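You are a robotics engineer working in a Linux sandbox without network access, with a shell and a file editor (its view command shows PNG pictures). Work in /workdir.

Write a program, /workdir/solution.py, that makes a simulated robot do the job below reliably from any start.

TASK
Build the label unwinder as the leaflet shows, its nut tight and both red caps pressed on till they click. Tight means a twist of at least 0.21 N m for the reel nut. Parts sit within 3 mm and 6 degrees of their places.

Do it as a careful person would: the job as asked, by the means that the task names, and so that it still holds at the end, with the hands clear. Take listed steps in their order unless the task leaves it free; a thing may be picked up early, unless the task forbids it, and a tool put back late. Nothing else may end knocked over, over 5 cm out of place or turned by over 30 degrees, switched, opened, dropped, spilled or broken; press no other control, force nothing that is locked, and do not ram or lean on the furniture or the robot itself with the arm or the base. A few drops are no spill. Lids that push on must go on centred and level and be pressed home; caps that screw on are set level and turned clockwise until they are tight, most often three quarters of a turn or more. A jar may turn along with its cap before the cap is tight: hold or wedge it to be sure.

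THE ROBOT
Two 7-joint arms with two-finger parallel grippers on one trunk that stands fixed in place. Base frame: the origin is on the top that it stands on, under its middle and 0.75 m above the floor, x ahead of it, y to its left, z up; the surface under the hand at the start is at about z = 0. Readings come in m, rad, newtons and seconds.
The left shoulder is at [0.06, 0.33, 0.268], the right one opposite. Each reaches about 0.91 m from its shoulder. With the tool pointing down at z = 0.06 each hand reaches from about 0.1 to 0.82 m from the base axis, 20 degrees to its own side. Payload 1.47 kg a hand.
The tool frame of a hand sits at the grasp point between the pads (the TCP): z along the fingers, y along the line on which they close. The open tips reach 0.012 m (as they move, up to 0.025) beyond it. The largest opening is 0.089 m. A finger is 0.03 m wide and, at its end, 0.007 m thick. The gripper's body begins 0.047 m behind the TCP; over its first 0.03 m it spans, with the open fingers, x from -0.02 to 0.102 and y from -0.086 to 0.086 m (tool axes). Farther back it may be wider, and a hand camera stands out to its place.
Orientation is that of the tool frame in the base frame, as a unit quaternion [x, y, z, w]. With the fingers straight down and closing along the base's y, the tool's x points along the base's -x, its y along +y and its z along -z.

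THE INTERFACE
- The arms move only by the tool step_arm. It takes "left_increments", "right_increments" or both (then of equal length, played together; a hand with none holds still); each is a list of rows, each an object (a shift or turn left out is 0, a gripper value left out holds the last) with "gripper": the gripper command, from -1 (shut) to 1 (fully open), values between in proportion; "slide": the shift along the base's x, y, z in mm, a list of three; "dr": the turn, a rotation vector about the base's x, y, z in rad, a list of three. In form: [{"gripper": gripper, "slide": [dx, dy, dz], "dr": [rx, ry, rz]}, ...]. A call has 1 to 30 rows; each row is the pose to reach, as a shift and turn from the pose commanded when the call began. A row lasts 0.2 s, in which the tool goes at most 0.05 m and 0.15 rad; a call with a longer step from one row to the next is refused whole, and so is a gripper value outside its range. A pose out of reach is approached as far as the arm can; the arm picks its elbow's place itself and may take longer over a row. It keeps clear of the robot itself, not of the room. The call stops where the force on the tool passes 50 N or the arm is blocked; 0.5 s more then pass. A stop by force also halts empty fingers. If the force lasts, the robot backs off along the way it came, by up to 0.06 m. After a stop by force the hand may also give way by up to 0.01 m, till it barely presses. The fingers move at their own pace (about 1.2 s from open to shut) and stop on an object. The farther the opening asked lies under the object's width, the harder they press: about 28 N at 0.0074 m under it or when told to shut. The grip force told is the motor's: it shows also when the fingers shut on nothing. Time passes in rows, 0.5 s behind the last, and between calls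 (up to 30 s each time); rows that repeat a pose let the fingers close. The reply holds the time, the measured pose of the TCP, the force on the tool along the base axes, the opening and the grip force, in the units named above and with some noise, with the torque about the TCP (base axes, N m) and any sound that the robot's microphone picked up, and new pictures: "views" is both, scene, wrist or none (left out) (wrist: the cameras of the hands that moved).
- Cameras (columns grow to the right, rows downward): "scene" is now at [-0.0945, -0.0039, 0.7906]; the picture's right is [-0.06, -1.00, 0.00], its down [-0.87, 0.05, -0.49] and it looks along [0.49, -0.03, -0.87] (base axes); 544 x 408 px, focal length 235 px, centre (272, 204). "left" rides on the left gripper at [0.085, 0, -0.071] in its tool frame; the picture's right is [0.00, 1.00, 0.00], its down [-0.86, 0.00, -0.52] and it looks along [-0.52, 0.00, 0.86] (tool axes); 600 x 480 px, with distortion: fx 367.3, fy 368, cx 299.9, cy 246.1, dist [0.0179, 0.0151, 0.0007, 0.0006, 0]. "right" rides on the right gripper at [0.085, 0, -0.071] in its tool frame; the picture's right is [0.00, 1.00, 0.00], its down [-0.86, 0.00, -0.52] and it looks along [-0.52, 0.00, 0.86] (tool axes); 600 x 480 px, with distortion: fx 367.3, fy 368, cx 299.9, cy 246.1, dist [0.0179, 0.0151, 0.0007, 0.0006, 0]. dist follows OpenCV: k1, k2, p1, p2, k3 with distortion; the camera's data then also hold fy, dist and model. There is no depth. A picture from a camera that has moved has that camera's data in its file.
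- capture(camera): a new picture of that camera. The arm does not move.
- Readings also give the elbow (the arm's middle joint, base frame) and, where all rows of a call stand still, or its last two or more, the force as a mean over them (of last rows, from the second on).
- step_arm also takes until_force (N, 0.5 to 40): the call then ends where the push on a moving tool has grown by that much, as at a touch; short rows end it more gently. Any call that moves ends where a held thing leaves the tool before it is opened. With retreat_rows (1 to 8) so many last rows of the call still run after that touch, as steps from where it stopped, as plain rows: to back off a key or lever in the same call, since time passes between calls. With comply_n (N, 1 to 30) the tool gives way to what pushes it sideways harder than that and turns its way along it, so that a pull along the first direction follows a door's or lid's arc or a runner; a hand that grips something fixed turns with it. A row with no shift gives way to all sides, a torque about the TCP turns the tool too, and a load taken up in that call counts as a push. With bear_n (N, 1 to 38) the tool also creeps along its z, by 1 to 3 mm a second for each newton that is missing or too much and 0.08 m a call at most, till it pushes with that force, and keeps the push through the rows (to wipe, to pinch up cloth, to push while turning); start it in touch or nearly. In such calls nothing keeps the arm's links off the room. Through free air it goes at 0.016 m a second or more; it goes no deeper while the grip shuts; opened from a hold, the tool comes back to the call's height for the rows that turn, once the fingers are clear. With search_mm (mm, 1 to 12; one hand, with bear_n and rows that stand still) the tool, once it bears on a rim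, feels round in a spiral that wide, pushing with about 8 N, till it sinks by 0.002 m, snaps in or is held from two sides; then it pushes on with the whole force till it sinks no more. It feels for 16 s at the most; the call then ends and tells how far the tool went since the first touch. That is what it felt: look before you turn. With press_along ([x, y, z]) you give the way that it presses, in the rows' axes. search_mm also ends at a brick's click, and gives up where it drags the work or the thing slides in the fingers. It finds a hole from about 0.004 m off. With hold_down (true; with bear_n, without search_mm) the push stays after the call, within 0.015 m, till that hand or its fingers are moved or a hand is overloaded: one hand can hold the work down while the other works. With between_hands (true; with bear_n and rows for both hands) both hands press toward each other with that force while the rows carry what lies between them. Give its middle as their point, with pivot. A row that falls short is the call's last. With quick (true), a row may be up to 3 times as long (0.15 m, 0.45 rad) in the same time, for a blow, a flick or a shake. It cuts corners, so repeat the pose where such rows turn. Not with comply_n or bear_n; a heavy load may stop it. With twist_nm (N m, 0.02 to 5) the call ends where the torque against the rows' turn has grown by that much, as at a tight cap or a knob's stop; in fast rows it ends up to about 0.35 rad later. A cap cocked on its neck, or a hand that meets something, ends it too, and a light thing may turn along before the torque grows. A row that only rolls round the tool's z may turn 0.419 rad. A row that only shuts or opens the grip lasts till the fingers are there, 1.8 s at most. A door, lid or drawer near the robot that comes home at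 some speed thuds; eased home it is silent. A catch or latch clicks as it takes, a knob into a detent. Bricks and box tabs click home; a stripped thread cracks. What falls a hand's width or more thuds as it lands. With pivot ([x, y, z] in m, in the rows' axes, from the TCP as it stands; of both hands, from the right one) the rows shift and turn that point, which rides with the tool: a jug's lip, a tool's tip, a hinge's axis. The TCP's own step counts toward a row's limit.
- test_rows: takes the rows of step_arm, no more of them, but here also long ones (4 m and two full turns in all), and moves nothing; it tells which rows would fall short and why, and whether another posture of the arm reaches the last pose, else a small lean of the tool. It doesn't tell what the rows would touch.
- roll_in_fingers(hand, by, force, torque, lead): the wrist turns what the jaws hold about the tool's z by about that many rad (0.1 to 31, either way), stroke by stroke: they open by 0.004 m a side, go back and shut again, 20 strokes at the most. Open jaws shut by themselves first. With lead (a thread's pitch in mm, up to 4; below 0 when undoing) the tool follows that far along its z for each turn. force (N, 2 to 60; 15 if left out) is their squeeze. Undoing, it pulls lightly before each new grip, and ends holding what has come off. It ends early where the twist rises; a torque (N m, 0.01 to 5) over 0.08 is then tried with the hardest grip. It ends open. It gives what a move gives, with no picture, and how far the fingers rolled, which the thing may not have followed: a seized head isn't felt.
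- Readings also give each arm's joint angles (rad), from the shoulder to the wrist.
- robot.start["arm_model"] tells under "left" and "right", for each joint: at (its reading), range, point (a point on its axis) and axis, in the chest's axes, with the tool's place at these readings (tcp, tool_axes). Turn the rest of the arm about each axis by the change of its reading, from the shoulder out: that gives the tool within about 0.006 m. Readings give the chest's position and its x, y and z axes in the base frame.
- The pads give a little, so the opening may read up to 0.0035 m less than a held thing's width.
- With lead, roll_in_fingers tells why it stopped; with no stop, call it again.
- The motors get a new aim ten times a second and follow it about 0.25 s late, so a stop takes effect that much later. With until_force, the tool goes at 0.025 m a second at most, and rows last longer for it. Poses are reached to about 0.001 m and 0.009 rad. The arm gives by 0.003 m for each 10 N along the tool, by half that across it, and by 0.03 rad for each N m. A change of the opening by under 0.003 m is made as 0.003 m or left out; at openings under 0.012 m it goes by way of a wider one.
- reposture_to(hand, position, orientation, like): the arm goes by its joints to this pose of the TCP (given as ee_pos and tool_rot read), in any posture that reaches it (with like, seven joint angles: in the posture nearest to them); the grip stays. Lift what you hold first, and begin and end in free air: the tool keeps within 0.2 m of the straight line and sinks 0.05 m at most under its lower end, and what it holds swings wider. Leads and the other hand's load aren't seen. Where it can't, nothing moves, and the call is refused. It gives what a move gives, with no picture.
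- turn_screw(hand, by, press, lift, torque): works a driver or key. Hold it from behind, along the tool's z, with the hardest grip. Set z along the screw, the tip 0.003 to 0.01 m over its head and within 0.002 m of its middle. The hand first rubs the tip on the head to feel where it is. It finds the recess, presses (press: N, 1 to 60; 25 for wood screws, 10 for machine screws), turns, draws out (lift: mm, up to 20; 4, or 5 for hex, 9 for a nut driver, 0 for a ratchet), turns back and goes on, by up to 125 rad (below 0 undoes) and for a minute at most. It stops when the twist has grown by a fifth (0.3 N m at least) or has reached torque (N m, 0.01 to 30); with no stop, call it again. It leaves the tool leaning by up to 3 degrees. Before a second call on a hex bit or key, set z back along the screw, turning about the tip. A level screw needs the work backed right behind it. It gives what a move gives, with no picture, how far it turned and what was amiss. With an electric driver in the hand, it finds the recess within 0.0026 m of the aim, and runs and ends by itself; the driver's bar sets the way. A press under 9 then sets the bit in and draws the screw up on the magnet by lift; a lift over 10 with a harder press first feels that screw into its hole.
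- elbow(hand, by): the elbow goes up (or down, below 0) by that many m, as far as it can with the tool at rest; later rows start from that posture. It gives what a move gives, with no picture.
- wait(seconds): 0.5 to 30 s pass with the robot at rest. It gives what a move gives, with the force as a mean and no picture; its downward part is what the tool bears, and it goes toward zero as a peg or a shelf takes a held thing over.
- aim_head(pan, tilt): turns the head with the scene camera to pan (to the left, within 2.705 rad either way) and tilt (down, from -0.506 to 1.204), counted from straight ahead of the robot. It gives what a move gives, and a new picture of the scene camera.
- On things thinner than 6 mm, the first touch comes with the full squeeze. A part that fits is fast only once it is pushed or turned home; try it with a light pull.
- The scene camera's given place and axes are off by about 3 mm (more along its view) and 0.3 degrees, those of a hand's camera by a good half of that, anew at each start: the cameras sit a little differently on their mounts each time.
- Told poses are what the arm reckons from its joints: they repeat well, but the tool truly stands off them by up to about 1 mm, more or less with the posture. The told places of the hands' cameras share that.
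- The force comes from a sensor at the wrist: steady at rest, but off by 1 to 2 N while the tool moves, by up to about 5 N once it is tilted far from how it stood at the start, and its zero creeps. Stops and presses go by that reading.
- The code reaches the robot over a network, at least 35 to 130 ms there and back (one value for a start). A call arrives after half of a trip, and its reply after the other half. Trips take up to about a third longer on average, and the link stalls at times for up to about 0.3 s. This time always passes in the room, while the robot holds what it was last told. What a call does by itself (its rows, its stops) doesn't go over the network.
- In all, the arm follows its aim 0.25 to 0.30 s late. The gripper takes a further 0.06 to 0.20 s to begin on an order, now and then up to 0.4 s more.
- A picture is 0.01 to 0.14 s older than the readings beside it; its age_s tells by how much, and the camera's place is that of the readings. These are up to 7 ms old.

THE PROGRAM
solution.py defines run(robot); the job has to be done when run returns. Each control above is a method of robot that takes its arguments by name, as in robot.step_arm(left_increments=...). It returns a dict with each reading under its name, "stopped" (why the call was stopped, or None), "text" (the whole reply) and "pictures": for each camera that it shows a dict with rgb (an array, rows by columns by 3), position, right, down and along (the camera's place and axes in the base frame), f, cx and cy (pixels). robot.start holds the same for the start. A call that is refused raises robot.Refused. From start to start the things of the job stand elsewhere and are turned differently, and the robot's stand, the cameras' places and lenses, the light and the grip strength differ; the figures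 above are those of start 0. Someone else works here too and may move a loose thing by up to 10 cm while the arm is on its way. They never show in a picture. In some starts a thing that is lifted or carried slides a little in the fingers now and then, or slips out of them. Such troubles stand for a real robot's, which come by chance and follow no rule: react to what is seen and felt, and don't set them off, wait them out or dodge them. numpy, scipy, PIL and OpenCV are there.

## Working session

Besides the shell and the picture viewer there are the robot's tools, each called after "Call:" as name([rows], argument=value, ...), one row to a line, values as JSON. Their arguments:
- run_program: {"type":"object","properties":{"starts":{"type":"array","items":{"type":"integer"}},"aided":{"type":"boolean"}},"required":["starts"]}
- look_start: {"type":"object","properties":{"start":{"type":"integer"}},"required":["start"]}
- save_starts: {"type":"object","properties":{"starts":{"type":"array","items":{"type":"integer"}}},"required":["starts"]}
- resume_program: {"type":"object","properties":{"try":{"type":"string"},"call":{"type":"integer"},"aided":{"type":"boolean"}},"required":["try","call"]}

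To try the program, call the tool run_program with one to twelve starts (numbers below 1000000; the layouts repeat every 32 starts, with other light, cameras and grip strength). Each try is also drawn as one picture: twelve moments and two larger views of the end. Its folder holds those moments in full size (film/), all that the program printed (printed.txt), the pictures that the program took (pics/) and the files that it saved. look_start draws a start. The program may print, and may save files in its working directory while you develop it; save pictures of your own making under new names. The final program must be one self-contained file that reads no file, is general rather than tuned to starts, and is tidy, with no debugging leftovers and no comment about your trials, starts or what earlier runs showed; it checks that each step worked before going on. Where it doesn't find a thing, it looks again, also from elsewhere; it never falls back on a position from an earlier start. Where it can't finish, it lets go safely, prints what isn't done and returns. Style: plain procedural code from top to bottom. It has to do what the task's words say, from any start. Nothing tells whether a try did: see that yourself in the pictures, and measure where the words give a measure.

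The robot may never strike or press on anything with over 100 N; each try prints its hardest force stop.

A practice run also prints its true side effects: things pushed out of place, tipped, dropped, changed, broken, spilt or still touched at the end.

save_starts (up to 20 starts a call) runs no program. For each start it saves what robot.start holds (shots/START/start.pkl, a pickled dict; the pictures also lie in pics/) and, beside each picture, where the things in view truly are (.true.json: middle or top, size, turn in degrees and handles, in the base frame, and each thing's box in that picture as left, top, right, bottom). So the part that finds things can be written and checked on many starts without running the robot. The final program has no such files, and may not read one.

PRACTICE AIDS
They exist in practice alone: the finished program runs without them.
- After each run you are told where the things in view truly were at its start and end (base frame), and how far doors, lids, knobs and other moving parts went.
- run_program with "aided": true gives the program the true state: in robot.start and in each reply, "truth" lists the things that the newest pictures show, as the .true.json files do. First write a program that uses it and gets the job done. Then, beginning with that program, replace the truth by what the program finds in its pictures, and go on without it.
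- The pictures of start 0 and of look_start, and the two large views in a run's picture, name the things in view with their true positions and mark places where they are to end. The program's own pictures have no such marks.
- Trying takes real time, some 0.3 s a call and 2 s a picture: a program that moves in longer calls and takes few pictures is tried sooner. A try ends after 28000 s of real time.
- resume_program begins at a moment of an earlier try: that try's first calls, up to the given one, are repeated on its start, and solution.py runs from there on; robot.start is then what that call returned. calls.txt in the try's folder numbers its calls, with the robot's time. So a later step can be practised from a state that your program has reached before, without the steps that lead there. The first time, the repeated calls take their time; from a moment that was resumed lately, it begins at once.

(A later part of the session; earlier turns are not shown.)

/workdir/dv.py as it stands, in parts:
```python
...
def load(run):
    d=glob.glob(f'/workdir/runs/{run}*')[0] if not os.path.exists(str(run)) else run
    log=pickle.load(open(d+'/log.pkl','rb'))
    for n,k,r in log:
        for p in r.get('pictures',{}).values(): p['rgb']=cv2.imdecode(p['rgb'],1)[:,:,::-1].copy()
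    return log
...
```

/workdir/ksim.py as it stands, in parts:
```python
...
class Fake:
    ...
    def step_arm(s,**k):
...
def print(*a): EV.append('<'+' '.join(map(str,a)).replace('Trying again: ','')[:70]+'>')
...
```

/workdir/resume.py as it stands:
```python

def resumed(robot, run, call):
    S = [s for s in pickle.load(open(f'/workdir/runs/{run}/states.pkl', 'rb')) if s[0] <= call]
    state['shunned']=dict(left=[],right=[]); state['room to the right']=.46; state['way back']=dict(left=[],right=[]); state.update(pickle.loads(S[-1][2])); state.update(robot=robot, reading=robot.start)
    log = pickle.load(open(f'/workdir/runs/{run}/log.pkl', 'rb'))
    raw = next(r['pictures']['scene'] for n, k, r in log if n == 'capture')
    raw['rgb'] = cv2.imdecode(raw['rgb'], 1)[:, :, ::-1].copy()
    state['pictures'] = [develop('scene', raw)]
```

View /workdir/runs/034_start387/film.png

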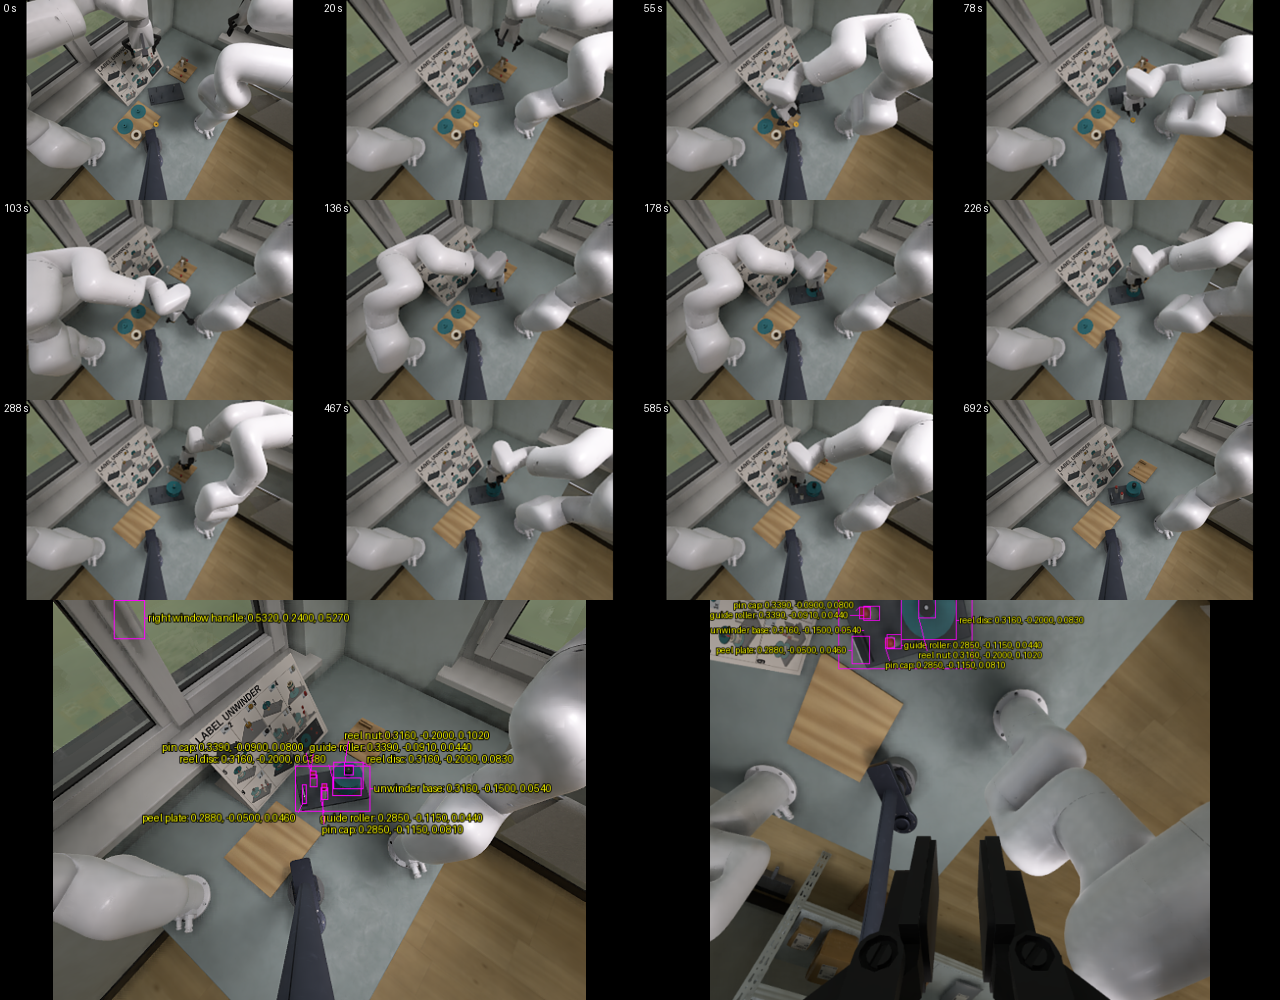

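```bash
cd /workdir && sed -n 205,282p runs/034_start387/calls.txt | awk '{printf "%s:%s:%s  ", $1,$2,substr($4,1,4)} END {print ""}'; cat exp.sh; cat dev.py; cat e9.py; ls runs/034_start387/pics | tail -30 | tr '\n' ' '
```

```text
205:560.2:step  206:562.0:step  207:562.1:capt  208:567.0:repo  209:568.2:repo  210:569.8:step  211:569.9:capt  212:572.3:step  213:574.0:step  214:575.4:step  215:576.8:step  216:578.0:step  217:578.1:capt  218:580.1:repo  219:580.2:capt  220:583.2:step  221:584.8:step  222:586.9:step  223:588.3:step  224:590.5:step  225:591.7:step  226:593.0:step  227:594.5:step  228:595.3:step  229:596.8:step  230:599.0:step  231:601.2:step  232:602.4:step  233:603.9:step  234:604.0:capt  235:610.7:repo  236:611.7:repo  237:613.1:step  238:613.2:capt  239:615.6:step  240:617.3:step  241:618.7:step  242:620.1:step  243:621.3:step  244:621.4:capt  245:622.7:repo  246:626.7:repo  247:626.8:capt  248:630.1:step  249:631.5:step  250:633.5:step  251:634.9:step  252:636.1:step  253:640.5:step  254:641.7:step  255:642.9:step  256:644.4:step  257:645.2:step  258:646.8:step  259:648.0:step  260:649.2:step  261:649.3:capt  262:653.4:repo  263:654.6:step  264:654.7:capt  265:657.1:step  266:658.8:step  267:660.2:step  268:661.6:step  269:662.8:step  270:662.9:capt  271:665.6:repo  272:665.7:capt  273:670.9:step  274:672.3:step  275:674.4:step  276:675.8:step  277:676.9:step  278:684.4:step  279:685.6:step  280:687.4:step  281:687.5:capt  282:692.3:repo  
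#!/bin/sh
cd /workdir; cat src/[a-y]_*.py dev.py resume.py $1 > solution.py; python3 -m py_compile solution.py


# ================= DEV
import pickle, time, traceback
np.set_printoptions(precision=1, suppress=True, linewidth=200)
LOG = []; NOTES = []; T0 = time.time(); _print = print
def print(*a):
    NOTES.append(f"{len(LOG)-1} " + ' '.join(map(str, a)))
    if not str(a[0]).startswith("Trying"): _print(*a)
def _fmt(x, ref=None):
    if isinstance(x, dict):
        s = f"{x['kind']} {x['place']*1000} ax{x['frame'][:,2].round(2).tolist()} s={x.get('support',0):.2f}"
        return s
    if isinstance(x, (np.ndarray,)): return str(x*1000)
    if isinstance(x, (float, np.floating)): return f"{x:.4g}"
    if isinstance(x, str): return x[:70]
    return str(x)
def note(*a):
    if len(a) == 3 and isinstance(a[1], dict) and isinstance(a[2], dict):
        s = f"{a[0]} {a[1]['kind']} s={a[1].get('support',0):.2f} d={(a[1]['place']-a[2]['place'])*1000} rot={np.degrees(turn_between(a[2]['frame'],a[1]['frame']))}"
    else: s = ' '.join(_fmt(x) for x in a)
    NOTES.append(f"{len(LOG)-1} {s}")
    STATES.append((len(LOG)-1, a[0], pickle.dumps({k: v for k, v in state.items() if k not in ('robot', 'pictures', 'reading')})))
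STATES = []
class Spy:
    def __init__(s, robot):
        s._r = robot; s.start = robot.start; s.Refused = robot.Refused; LOG.append(('start', {}, s._slim(robot.start)))
    def _slim(s, r):
        r = dict(r); r['pictures'] = {k: {**v, 'rgb': cv2.imencode('.jpg', v['rgb'][:, :, ::-1], [cv2.IMWRITE_JPEG_QUALITY, 97, cv2.IMWRITE_JPEG_SAMPLING_FACTOR, cv2.IMWRITE_JPEG_SAMPLING_FACTOR_444])[1]} for k, v in r.get('pictures', {}).items()}
        return r
    def __getattr__(s, n):
        def f(**k):
            r = getattr(s._r, n)(**k); LOG.append((n, k, s._slim(r)))
            if r.get('heard'): NOTES.append(f"{len(LOG)-1} HEARD {r['heard']}")
            return r
        return f
_run = run
def run(robot):
    try: _run(Spy(robot))
    except Exception: NOTES.append(traceback.format_exc()); raise
    finally:
        NOTES.append(f"real {time.time()-T0:.0f}s cpu {time.process_time():.0f}s")
        pickle.dump(LOG, open('log.pkl', 'wb')); pickle.dump(STATES, open('states.pkl', 'wb')); open('notes.txt', 'w').write('\n'.join(NOTES) + '\n')

def _run(robot):
    resumed(robot, '031_start343', 40)
    do_step(*STEPS[0]); print('done')
234_right.json 234_right.png 236_right.json 236_right.png 245_right.json 245_right.png 249_right.json 249_right.png 255_right.json 255_right.png 257_right.json 257_right.png 273_right.json 273_right.png 277_right.json 277_right.png 284_right.json 284_right.png 287_right.json 287_right.png 302_right.json 302_right.png 305_right.json 305_right.png 311_right.json 311_right.png 313_right.json 313_right.png 323_right.json 323_right.png 
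```

```bash
cd /workdir && python3 - <<'E'
import json
for n in (257,273,287,302):
    d=json.load(open(f'/workdir/runs/034_start387/pics/{n}_right.json')); print(n,d.get('position'))
E
cat > solution.py <<'E'
import numpy as np
def run(robot):
    def show(t, r):
        print(t, np.round(np.array(r['right_ee_pos'])*1000,1), np.round(r['right_force'],1), round(r['right_opening'],4), r.get('heard'), r.get('stopped'))
    show('start', robot.start)
    def touch():
        r = robot.step_arm(right_increments=[dict(slide=[0,0,-0.7*(i+1)]) for i in range(30)], until_force=2); show('touch', r)
        r = robot.step_arm(right_increments=[{}]*8, bear_n=3); show('3N', r)
    def caps():
        r = robot.capture(camera='right')
        for t in r.get('truth', []):
            if 'cap' in str(t): print(t)
    caps()
    touch()
    for f in (26, 38, 38):
        show(f, robot.step_arm(right_increments=[{}]*10, bear_n=f))
    show('up', robot.step_arm(right_increments=[dict(slide=[0,0,5*(i+1)]) for i in range(4)]))
    touch()
    show('up', robot.step_arm(right_increments=[dict(slide=[0,0,10*(i+1)]) for i in range(4)]))
    caps()
E
```

```text
257 [0.419, -0.1357, 0.2223]
273 [0.4144, -0.1335, 0.2364]
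287 [0.3656, -0.0945, 0.223]
302 [0.3676, -0.0925, 0.2367]
```

Call:
resume_program(try="034_start387", call=259, aided=true)

```text
start 387: the program ran to its end; ended at 671 s after 11 calls; force stops 0; side effects: none; picture: runs/035_start387/film.png
truly, at the start (base frame, m): unwinder base middle [0.316, -0.15, 0.054], turned 89.0 degrees; reel disc middle [0.15, 0.144, 0.019], turned -50.0 degrees; reel disc middle [0.228, 0.052, 0.019], turned -50.0 degrees; pickup label roll middle [0.075, 0.08, 0.029], turned -50.0 degrees; brass bush middle [0.121, -0.04, 0.012], turned 178.0 degrees; guide roller middle [0.528, -0.326, 0.036], turned -123.0 degrees; guide roller middle [0.502, -0.208, 0.028], turned 42.0 degrees; peel plate middle [0.556, -0.344, 0.038], turned -50.0 degrees; reel nut middle [0.475, -0.336, 0.016], turned -129.0 degrees; pin cap middle [0.433, -0.293, 0.016], turned -51.0 degrees; pin cap middle [0.571, -0.383, 0.008], turned 97.0 degrees; unwinder leaflet middle [0.492, 0.023, 0.133], turned -47.0 degrees; reel board middle [0.158, 0.072, 0.004], turned -50.0 degrees; guide board middle [0.487, -0.324, 0.012], turned -50.0 degrees
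truly, at the end (base frame, m): unwinder base middle [0.316, -0.15, 0.054], turned 89.0 degrees; reel disc middle [0.316, -0.2, 0.083], turned -55.0 degrees; reel disc middle [0.316, -0.2, 0.038], turned -118.0 degrees; pickup label roll middle [0.316, -0.199, 0.052], turned -102.0 degrees; guide roller middle [0.285, -0.115, 0.044], turned 112.0 degrees; guide roller middle [0.339, -0.091, 0.044], turned 165.0 degrees; peel plate middle [0.556, -0.344, 0.038], turned -50.0 degrees; reel nut middle [0.316, -0.2, 0.102], turned -151.0 degrees; pin cap middle [0.339, -0.09, 0.08], turned -69.0 degrees; pin cap middle [0.285, -0.115, 0.081], turned -17.0 degrees; unwinder leaflet middle [0.492, 0.023, 0.133], turned -47.0 degrees; reel board middle [0.158, 0.072, 0.004], turned -50.0 degrees; guide board middle [0.487, -0.324, 0.012], turned -50.0 degrees; right window handle middle [0.532, 0.24, 0.527], turned to 0.0 degrees (shut 0.0, open 90.0)
truly, parts that move: right window handle turns from 0 (shut) to 90 (open) degrees: 0 at the start, 0 to 0 on the way, 0 at the end
start [ 284.  -114.6  129.1] [-0.5 -0.2  0.1] 0.0 None None
{'name': 'pin cap', 'centre': [0.339, -0.09, 0.08], 'size': [0.016, 0.016, 0.016], 'yaw': -69.0, 'tilt': 0, 'foot_top_z': [0.072, 0.088]}
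{'name': 'pin cap', 'centre': [0.285, -0.115, 0.081], 'size': [0.016, 0.016, 0.016], 'yaw': -16.0, 'tilt': 0, 'foot_top_z': [0.073, 0.089]}
touch [ 284.6 -114.7  114. ] [-0.6 -0.2  0.4] 0.0 None stopped in row 24 (right hand): the force on the tool changed by as much as was asked; the commanded pose now lies on the row's line, as far along as the tool got
3N [ 284.7 -114.5  114. ] [-1.6 -0.7  2.9] 0.0 None None
26 [ 285.  -114.   113.7] [-9.9 -8.8 25.9] 0.0 None None
38 [ 285.  -113.8  113.5] [-14.9 -11.6  39.6] 0.0 None None
38 [ 285.  -113.6  113.5] [-14.  -10.8  37.4] 0.0 None None
up [ 284.7 -115.2  118.2] [-0.3 -0.1  0. ] 0.0 None None
touch [ 284.9 -114.7  114.2] [-0.4 -0.2  0.5] 0.0 None stopped in row 8 (right hand): the force on the tool changed by as much as was asked; the commanded pose now lies on the row's line, as far along as the tool got
3N [ 285.  -114.5  114.2] [-1.3 -0.9  3. ] 0.0 None None
up [ 284.3 -115.1  153.5] [-0.2 -0.3 -0.4] 0.0 None None
{'name': 'pin cap', 'centre': [0.339, -0.09, 0.08], 'size': [0.016, 0.016, 0.016], 'yaw': -69.0, 'tilt': 0, 'foot_top_z': [0.072, 0.088]}
{'name': 'pin cap', 'centre': [0.285, -0.115, 0.081], 'size': [0.016, 0.016, 0.016], 'yaw': -17.0, 'tilt': 0, 'foot_top_z': [0.073, 0.089]}
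```

```bash
cd /workdir && cat > solution.py <<'E'
import numpy as np
def run(robot):
    def show(t, r):
        print(t, np.round(np.array(r['right_ee_pos'])*1000,1), np.round(r['right_force'],1), round(r['right_opening'],4), r.get('heard'), r.get('stopped'))
    show('start', robot.start)
    def caps():
        r = robot.capture(camera='right')
        for t in r.get('truth', []):
            if 'cap' in str(t) or 'base' in t['name']: print(t)
    caps()
    r = robot.step_arm(right_increments=[{}]*3, bear_n=6, search_mm=4, press_along=[0,0,-1]); show('search', r); print(r['text'][:900])
    caps()
    show('pull', robot.step_arm(right_increments=[dict(slide=[0,0,0.3*(i+1)]) for i in range(12)]+[dict(slide=[0,0,3.6])]*3))
    caps()
    show('pull', robot.step_arm(right_increments=[dict(slide=[0,0,0.3*(i+1)]) for i in range(12)]+[dict(slide=[0,0,3.6])]*3))
    caps()
E
```

```text
(no output)
```

Call:
resume_program(try="034_start387", call=252, aided=true)

```text
start 387: the program ran to its end; ended at 648 s after 7 calls; force stops 0; side effects: un cap1 is still touched; picture: runs/036_start387/film.png
truly, at the start (base frame, m): unwinder base middle [0.316, -0.15, 0.054], turned 89.0 degrees; reel disc middle [0.15, 0.144, 0.019], turned -50.0 degrees; reel disc middle [0.228, 0.052, 0.019], turned -50.0 degrees; pickup label roll middle [0.075, 0.08, 0.029], turned -50.0 degrees; brass bush middle [0.121, -0.04, 0.012], turned 178.0 degrees; guide roller middle [0.528, -0.326, 0.036], turned -123.0 degrees; guide roller middle [0.502, -0.208, 0.028], turned 42.0 degrees; peel plate middle [0.556, -0.344, 0.038], turned -50.0 degrees; reel nut middle [0.475, -0.336, 0.016], turned -129.0 degrees; pin cap middle [0.433, -0.293, 0.016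], turned -51.0 degrees; pin cap middle [0.571, -0.383, 0.008], turned 97.0 degrees; unwinder leaflet middle [0.492, 0.023, 0.133], turned -47.0 degrees; reel board middle [0.158, 0.072, 0.004], turned -50.0 degrees; guide board middle [0.487, -0.324, 0.012], turned -50.0 degrees
truly, at the end (base frame, m): unwinder base middle [0.316, -0.15, 0.054], turned 89.0 degrees; reel disc middle [0.316, -0.2, 0.083], turned -55.0 degrees; reel disc middle [0.316, -0.2, 0.038], turned -118.0 degrees; pickup label roll middle [0.316, -0.199, 0.052], turned -102.0 degrees; guide roller middle [0.285, -0.115, 0.044], turned 112.0 degrees; guide roller middle [0.339, -0.091, 0.044], turned 165.0 degrees; peel plate middle [0.556, -0.344, 0.038], turned -50.0 degrees; reel nut middle [0.316, -0.2, 0.102], turned -151.0 degrees; pin cap middle [0.339, -0.09, 0.08], turned -69.0 degrees; pin cap middle [0.285, -0.114, 0.088], turned -16.0 degrees; reel board middle [0.158, 0.072, 0.004], turned -50.0 degrees; unwinder leaflet middle [0.492, 0.023, 0.133], turned -47.0 degrees; guide board middle [0.487, -0.324, 0.012], turned -50.0 degrees; right window handle middle [0.532, 0.24, 0.527], turned to 0.0 degrees (shut 0.0, open 90.0)
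truly, parts that move: right window handle turns from 0 (shut) to 90 (open) degrees: 0 at the start, 0 to 0 on the way, 0 at the end
t': 0, 'foot_top_z': [0.082, 0.098]}
search [ 277.7 -116.2  101.7] [-0.6 -0.1  0.9] 0.0156 None stopped in row 3 (right hand): it sank and bears again, or is held from two sides; the commanded pose is now the measured one
clock: 640.5
left_ee_pos: [0.2073, 0.2296, 0.6549]
left_tool_rot: [-0.252, 0.968, -0.001, 0.0]
left_force: [-0.5, -0.3, -0.3]
left_mean force: [-0.31, -0.23, -0.31]
left_moment: [0.05, -0.06, -0.03]
left_opening: 0.036
left_finger_force: 0.1
left_joint angles: [0.585, -0.178, 0.007, 0.695, 0.005, 2.623, -2.037]
left_elbow: [0.06, 0.33, 0.566]
right_ee_pos: [0.2777, -0.1162, 0.1017]
right_tool_rot: [0.992, 0.129, 0.004, 0.0]
right_force: [-0.6, -0.1, 0.9]
right_mean force: [-0.65, -0.04, 4.62]
right_moment: [0.0, -0.05, 0.0]
right_opening: 0.0156
right_finger_force: 28.0
right_joint angles: [0.738, -0.351, 0.044, 2.796, 0.017, 0.689, 0.508]
right_elbow: [0.0202, -0.363, 0.5609]
right joints allow a turn about the tool's z of: [3.316, -4.363]
the right tool went since the first touch: [-0.0018, 0.0001, -0.0088]
chest position: [-0.0001, 0.0001, 0.2681]
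chest axes: [[1.0, 0.0, 0.0], [0.0, 1
{'name': 'unwinder base', 'centre': [0.316, -0.15, 0.054], 'size': [0.23, 0.13, 0.108], 'yaw': 89.0, 'tilt': 0, 'foot_top_z': [0.0, 0.108]}
{'name': 'pin cap', 'centre': [0.339, -0.09, 0.08], 'size': [0.016, 0.016, 0.016], 'yaw': -69.0, 'tilt': 0, 'foot_top_z': [0.072, 0.088]}
{'name': 'pin cap', 'centre': [0.285, -0.114, 0.081], 'size': [0.016, 0.016, 0.016], 'yaw': -16.0, 'tilt': 0, 'foot_top_z': [0.073, 0.089]}
pull [ 277.9 -116.5  104.7] [-0.4 -0.1 -0.2] 0.0156 None None
{'name': 'unwinder base', 'centre': [0.316, -0.15, 0.054], 'size': [0.23, 0.13, 0.108], 'yaw': 89.0, 'tilt': 0, 'foot_top_z': [0.0, 0.108]}
{'name': 'pin cap', 'centre': [0.339, -0.09, 0.08], 'size': [0.016, 0.016, 0.016], 'yaw': -69.0, 'tilt': 0, 'foot_top_z': [0.072, 0.088]}
{'name': 'pin cap', 'centre': [0.285, -0.114, 0.084], 'size': [0.016, 0.016, 0.016], 'yaw': -16.0, 'tilt': 0, 'foot_top_z': [0.076, 0.092]}
pull [ 278.1 -116.5  108.6] [-0.6 -0.2  0. ] 0.0156 None None
{'name': 'unwinder base', 'centre': [0.316, -0.15, 0.054], 'size': [0.23, 0.13, 0.108], 'yaw': 89.0, 'tilt': 0, 'foot_top_z': [0.0, 0.108]}
{'name': 'pin cap', 'centre': [0.339, -0.09, 0.08], 'size': [0.016, 0.016, 0.016], 'yaw': -69.0, 'tilt': 0, 'foot_top_z': [0.072, 0.088]}
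{'name': 'pin cap', 'centre': [0.285, -0.114, 0.088], 'size': [0.016, 0.016, 0.016], 'yaw': -16.0, 'tilt': 0, 'foot_top_z': [0.08, 0.096]}
```

```bash
cd /workdir && cat > solution.py <<'E'
import numpy as np
def run(robot):
    def show(t, r):
        print(t, np.round(np.array(r['right_ee_pos'])*1000,1), np.round(r['right_force'],1), round(r['right_opening'],4), r.get('heard'), str(r.get('stopped'))[:60]); return r
    r = show('start', robot.start)
    def caps():
        r = robot.capture(camera='right')
        print([(t['centre'], t['tilt']) for t in r.get('truth', []) if 'cap' in str(t) or 'base' in t['name']])
    caps()
    r = show('up', robot.step_arm(right_increments=[dict(slide=[0,0,5])]))
    r = show('open', robot.step_arm(right_increments=[dict(gripper=-0.3)]))
    dz = 105-1000*r['right_ee_pos'][2]
    r = show('down', robot.step_arm(right_increments=[dict(slide=[0,0,dz*(i+1)/5]) for i in range(5)]))
    r = show('shut', robot.step_arm(right_increments=[dict(gripper=-1)]))
    for _ in range(2):
        show('pull', robot.step_arm(right_increments=[dict(slide=[0,0,0.3*(i+1)]) for i in range(8)]+[dict(slide=[0,0,2.4])]*3))
        caps()
E
```

```text
(no output)
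```

Call:
resume_program(try="034_start387", call=258, aided=true)

```text
start 387: the program ran to its end; ended at 658 s after 9 calls; force stops 0; side effects: un cap1 is still touched; picture: runs/037_start387/film.png
truly, at the start (base frame, m): unwinder base middle [0.316, -0.15, 0.054], turned 89.0 degrees; reel disc middle [0.15, 0.144, 0.019], turned -50.0 degrees; reel disc middle [0.228, 0.052, 0.019], turned -50.0 degrees; pickup label roll middle [0.075, 0.08, 0.029], turned -50.0 degrees; brass bush middle [0.121, -0.04, 0.012], turned 178.0 degrees; guide roller middle [0.528, -0.326, 0.036], turned -123.0 degrees; guide roller middle [0.502, -0.208, 0.028], turned 42.0 degrees; peel plate middle [0.556, -0.344, 0.038], turned -50.0 degrees; reel nut middle [0.475, -0.336, 0.016], turned -129.0 degrees; pin cap middle [0.433, -0.293, 0.016], turned -51.0 degrees; pin cap middle [0.571, -0.383, 0.008], turned 97.0 degrees; unwinder leaflet middle [0.492, 0.023, 0.133], turned -47.0 degrees; reel board middle [0.158, 0.072, 0.004], turned -50.0 degrees; guide board middle [0.487, -0.324, 0.012], turned -50.0 degrees
truly, at the end (base frame, m): unwinder base middle [0.316, -0.15, 0.054], turned 89.0 degrees; reel disc middle [0.316, -0.2, 0.083], turned -55.0 degrees; reel disc middle [0.316, -0.2, 0.038], turned -118.0 degrees; pickup label roll middle [0.316, -0.199, 0.052], turned -102.0 degrees; guide roller middle [0.285, -0.115, 0.044], turned 112.0 degrees; guide roller middle [0.339, -0.091, 0.044], turned 165.0 degrees; reel nut middle [0.316, -0.2, 0.102], turned -151.0 degrees; pin cap middle [0.339, -0.09, 0.08], turned -69.0 degrees; pin cap middle [0.285, -0.115, 0.081], turned -16.0 degrees; unwinder leaflet middle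 [0.492, 0.023, 0.133], turned -47.0 degrees; reel board middle [0.158, 0.072, 0.004], turned -50.0 degrees; guide board middle [0.487, -0.324, 0.012], turned -50.0 degrees; right window handle middle [0.532, 0.24, 0.527], turned to 0.0 degrees (shut 0.0, open 90.0)
truly, parts that move: right window handle turns from 0 (shut) to 90 (open) degrees: 0 at the start, 0 to 0 on the way, 0 at the end
start [ 284.2 -114.8  114.1] [-0.6 -0.4  0.6] 0.0 None stopped in row 5 (right hand): the force on the tool changed
[([0.316, -0.15, 0.054], 0), ([0.339, -0.09, 0.08], 0), ([0.285, -0.115, 0.081], 0)]
up [ 284.2 -114.6  119. ] [-0.5 -0.3  0. ] 0.0 None None
open [ 284.2 -114.8  118.9] [-0.3 -0.1  0.1] 0.0309 None None
down [ 284.8 -114.2  104.8] [-0.5 -0.2  0. ] 0.0309 None None
shut [ 284.8 -114.9  104.7] [ 0.3 -2.7  0.5] 0.0159 None None
pull [ 284.8 -114.9  104.8] [ 1.3 -2.2 -5.7] 0.0159 None None
[([0.316, -0.15, 0.054], 0), ([0.339, -0.09, 0.08], 0), ([0.285, -0.115, 0.081], 0)]
pull [ 284.8 -114.9  104.8] [  3.1   0.  -10.8] 0.0159 None None
[([0.316, -0.15, 0.054], 0), ([0.339, -0.09, 0.08], 0), ([0.285, -0.115, 0.081], 0)]
```

```bash
cd /workdir && cat > solution.py <<'E'
import numpy as np
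def run(robot):
    r = robot.start
    print(np.round(np.array(r['right_ee_pos'])*1000,1), np.round(r['right_force'],1), round(r['right_opening'],4), r.get('heard'), str(r.get('stopped'))[:60])
    print([l for l in r['text'].split('\n') if 'heard' in l or 'click' in l or 'snap' in l])
    def show(t, r):
        print(t, np.round(np.array(r['right_ee_pos'])*1000,1), np.round(r['right_force'],1), round(r['right_opening'],4), r.get('heard'), str(r.get('stopped'))[:60]); return r
    show('touch', robot.step_arm(right_increments=[dict(slide=[0,0,-1.0*(i+1)]) for i in range(10)], until_force=3))
    show('up', robot.step_arm(right_increments=[dict(slide=[0,0,5.0*(i+1)]) for i in range(3)]))
E
```

```text
(no output)
```

Call:
resume_program(try="034_start387", call=257)

```text
start 387: the program ran to its end; ended at 648 s after 2 calls; force stops 0; side effects: none; picture: runs/038_start387/film.png
truly, at the start (base frame, m): unwinder base middle [0.316, -0.15, 0.054], turned 89.0 degrees; reel disc middle [0.15, 0.144, 0.019], turned -50.0 degrees; reel disc middle [0.228, 0.052, 0.019], turned -50.0 degrees; pickup label roll middle [0.075, 0.08, 0.029], turned -50.0 degrees; brass bush middle [0.121, -0.04, 0.012], turned 178.0 degrees; guide roller middle [0.528, -0.326, 0.036], turned -123.0 degrees; guide roller middle [0.502, -0.208, 0.028], turned 42.0 degrees; peel plate middle [0.556, -0.344, 0.038], turned -50.0 degrees; reel nut middle [0.475, -0.336, 0.016], turned -129.0 degrees; pin cap middle [0.433, -0.293, 0.016], turned -51.0 degrees; pin cap middle [0.571, -0.383, 0.008], turned 97.0 degrees; unwinder leaflet middle [0.492, 0.023, 0.133], turned -47.0 degrees; reel board middle [0.158, 0.072, 0.004], turned -50.0 degrees; guide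 board middle [0.487, -0.324, 0.012], turned -50.0 degrees
truly, at the end (base frame, m): unwinder base middle [0.316, -0.15, 0.054], turned 89.0 degrees; reel disc middle [0.316, -0.2, 0.083], turned -55.0 degrees; reel disc middle [0.316, -0.2, 0.038], turned -118.0 degrees; pickup label roll middle [0.316, -0.199, 0.052], turned -102.0 degrees; guide roller middle [0.285, -0.115, 0.044], turned 112.0 degrees; guide roller middle [0.339, -0.091, 0.044], turned 165.0 degrees; reel nut middle [0.316, -0.2, 0.102], turned -151.0 degrees; pin cap middle [0.339, -0.09, 0.08], turned -69.0 degrees; pin cap middle [0.285, -0.115, 0.081], turned -16.0 degrees; unwinder leaflet middle [0.492, 0.023, 0.133], turned -47.0 degrees; reel board middle [0.158, 0.072, 0.004], turned -50.0 degrees; guide board middle [0.487, -0.324, 0.012], turned -50.0 degrees; right window handle middle [0.532, 0.24, 0.527], turned to 0.0 degrees (shut 0.0, open 90.0)
truly, parts that move: right window handle turns from 0 (shut) to 90 (open) degrees: 0 at the start, 0 to 0 on the way, 0 at the end
[ 284.2 -114.5  116. ] [-0.3 -0.1 -0.2] 0.0 None None
[]
touch [ 284.3 -114.6  114.2] [-0.6 -0.4  0.6] 0.0 None stopped in row 5 (right hand): the force on the tool changed
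up [ 284.1 -114.5  129.1] [-0.5 -0.2  0.1] 0.0 None None
```

```bash
cd /workdir && cat > solution.py <<'E'
import numpy as np
def run(robot):
    def show(t, r):
        print(t, np.round(np.array(r['right_ee_pos'])*1000,1), np.round(r['right_force'],1), round(r['right_opening'],4), r.get('heard'), str(r.get('stopped'))[:90],
              [l for l in r['text'].split('\n') if 'heard' in l or 'click' in l or 'snap' in l]); return r
    show('start', robot.start)
    show('open', robot.step_arm(right_increments=[dict(gripper=2*0.028/0.0887-1)]))
    show('up', robot.step_arm(right_increments=[dict(slide=[0,0,8.0*(i+1)]) for i in range(2)], until_force=6))
    show('shut', robot.step_arm(right_increments=[dict(gripper=-1)]))
E
```

```text
(no output)
```

Call:
resume_program(try="034_start387", call=253)

```text
start 387: the program ran to its end; ended at 644 s after 3 calls; force stops 0; side effects: none; picture: runs/039_start387/film.png
truly, at the start (base frame, m): unwinder base middle [0.316, -0.15, 0.054], turned 89.0 degrees; reel disc middle [0.15, 0.144, 0.019], turned -50.0 degrees; reel disc middle [0.228, 0.052, 0.019], turned -50.0 degrees; pickup label roll middle [0.075, 0.08, 0.029], turned -50.0 degrees; brass bush middle [0.121, -0.04, 0.012], turned 178.0 degrees; guide roller middle [0.528, -0.326, 0.036], turned -123.0 degrees; guide roller middle [0.502, -0.208, 0.028], turned 42.0 degrees; peel plate middle [0.556, -0.344, 0.038], turned -50.0 degrees; reel nut middle [0.475, -0.336, 0.016], turned -129.0 degrees; pin cap middle [0.433, -0.293, 0.016], turned -51.0 degrees; pin cap middle [0.571, -0.383, 0.008], turned 97.0 degrees; unwinder leaflet middle [0.492, 0.023, 0.133], turned -47.0 degrees; reel board middle [0.158, 0.072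, 0.004], turned -50.0 degrees; guide board middle [0.487, -0.324, 0.012], turned -50.0 degrees
truly, at the end (base frame, m): unwinder base middle [0.316, -0.15, 0.054], turned 89.0 degrees; reel disc middle [0.316, -0.2, 0.083], turned -55.0 degrees; reel disc middle [0.316, -0.2, 0.038], turned -118.0 degrees; pickup label roll middle [0.316, -0.199, 0.052], turned -102.0 degrees; guide roller middle [0.285, -0.115, 0.044], turned 112.0 degrees; guide roller middle [0.339, -0.091, 0.044], turned 165.0 degrees; reel nut middle [0.316, -0.2, 0.102], turned -151.0 degrees; pin cap middle [0.339, -0.09, 0.08], turned -69.0 degrees; pin cap middle [0.285, -0.115, 0.081], turned -16.0 degrees; unwinder leaflet middle [0.492, 0.023, 0.133], turned -47.0 degrees; reel board middle [0.158, 0.072, 0.004], turned -50.0 degrees; guide board middle [0.487, -0.324, 0.012], turned -50.0 degrees; right window handle middle [0.532, 0.24, 0.527], turned to 0.0 degrees (shut 0.0, open 90.0)
truly, parts that move: right window handle turns from 0 (shut) to 90 (open) degrees: 0 at the start, 0 to 0 on the way, 0 at the end
start [ 277.7 -116.7  101.6] [-0.8 -0.3  1.4] 0.0156 None stopped in row 3 (right hand): it sank and bears again, or is held from two sides; the com []
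open [ 277.7 -116.8  101.5] [-0.4 -0.1 -0.2] 0.0279 snap None ['heard: snap']
up [ 278.1 -116.4  118.3] [-0.2  0.  -0.1] 0.0279 None None []
shut [ 278.2 -116.2  116.9] [-0.3 -0.3 -0.1] 0.0 None None []
```

```bash
cd /workdir && cp final_v1.py solution.py && md5sum solution.py
```

```text
eb9eada494c2582a323d6b6ec7bde39d  solution.py
```

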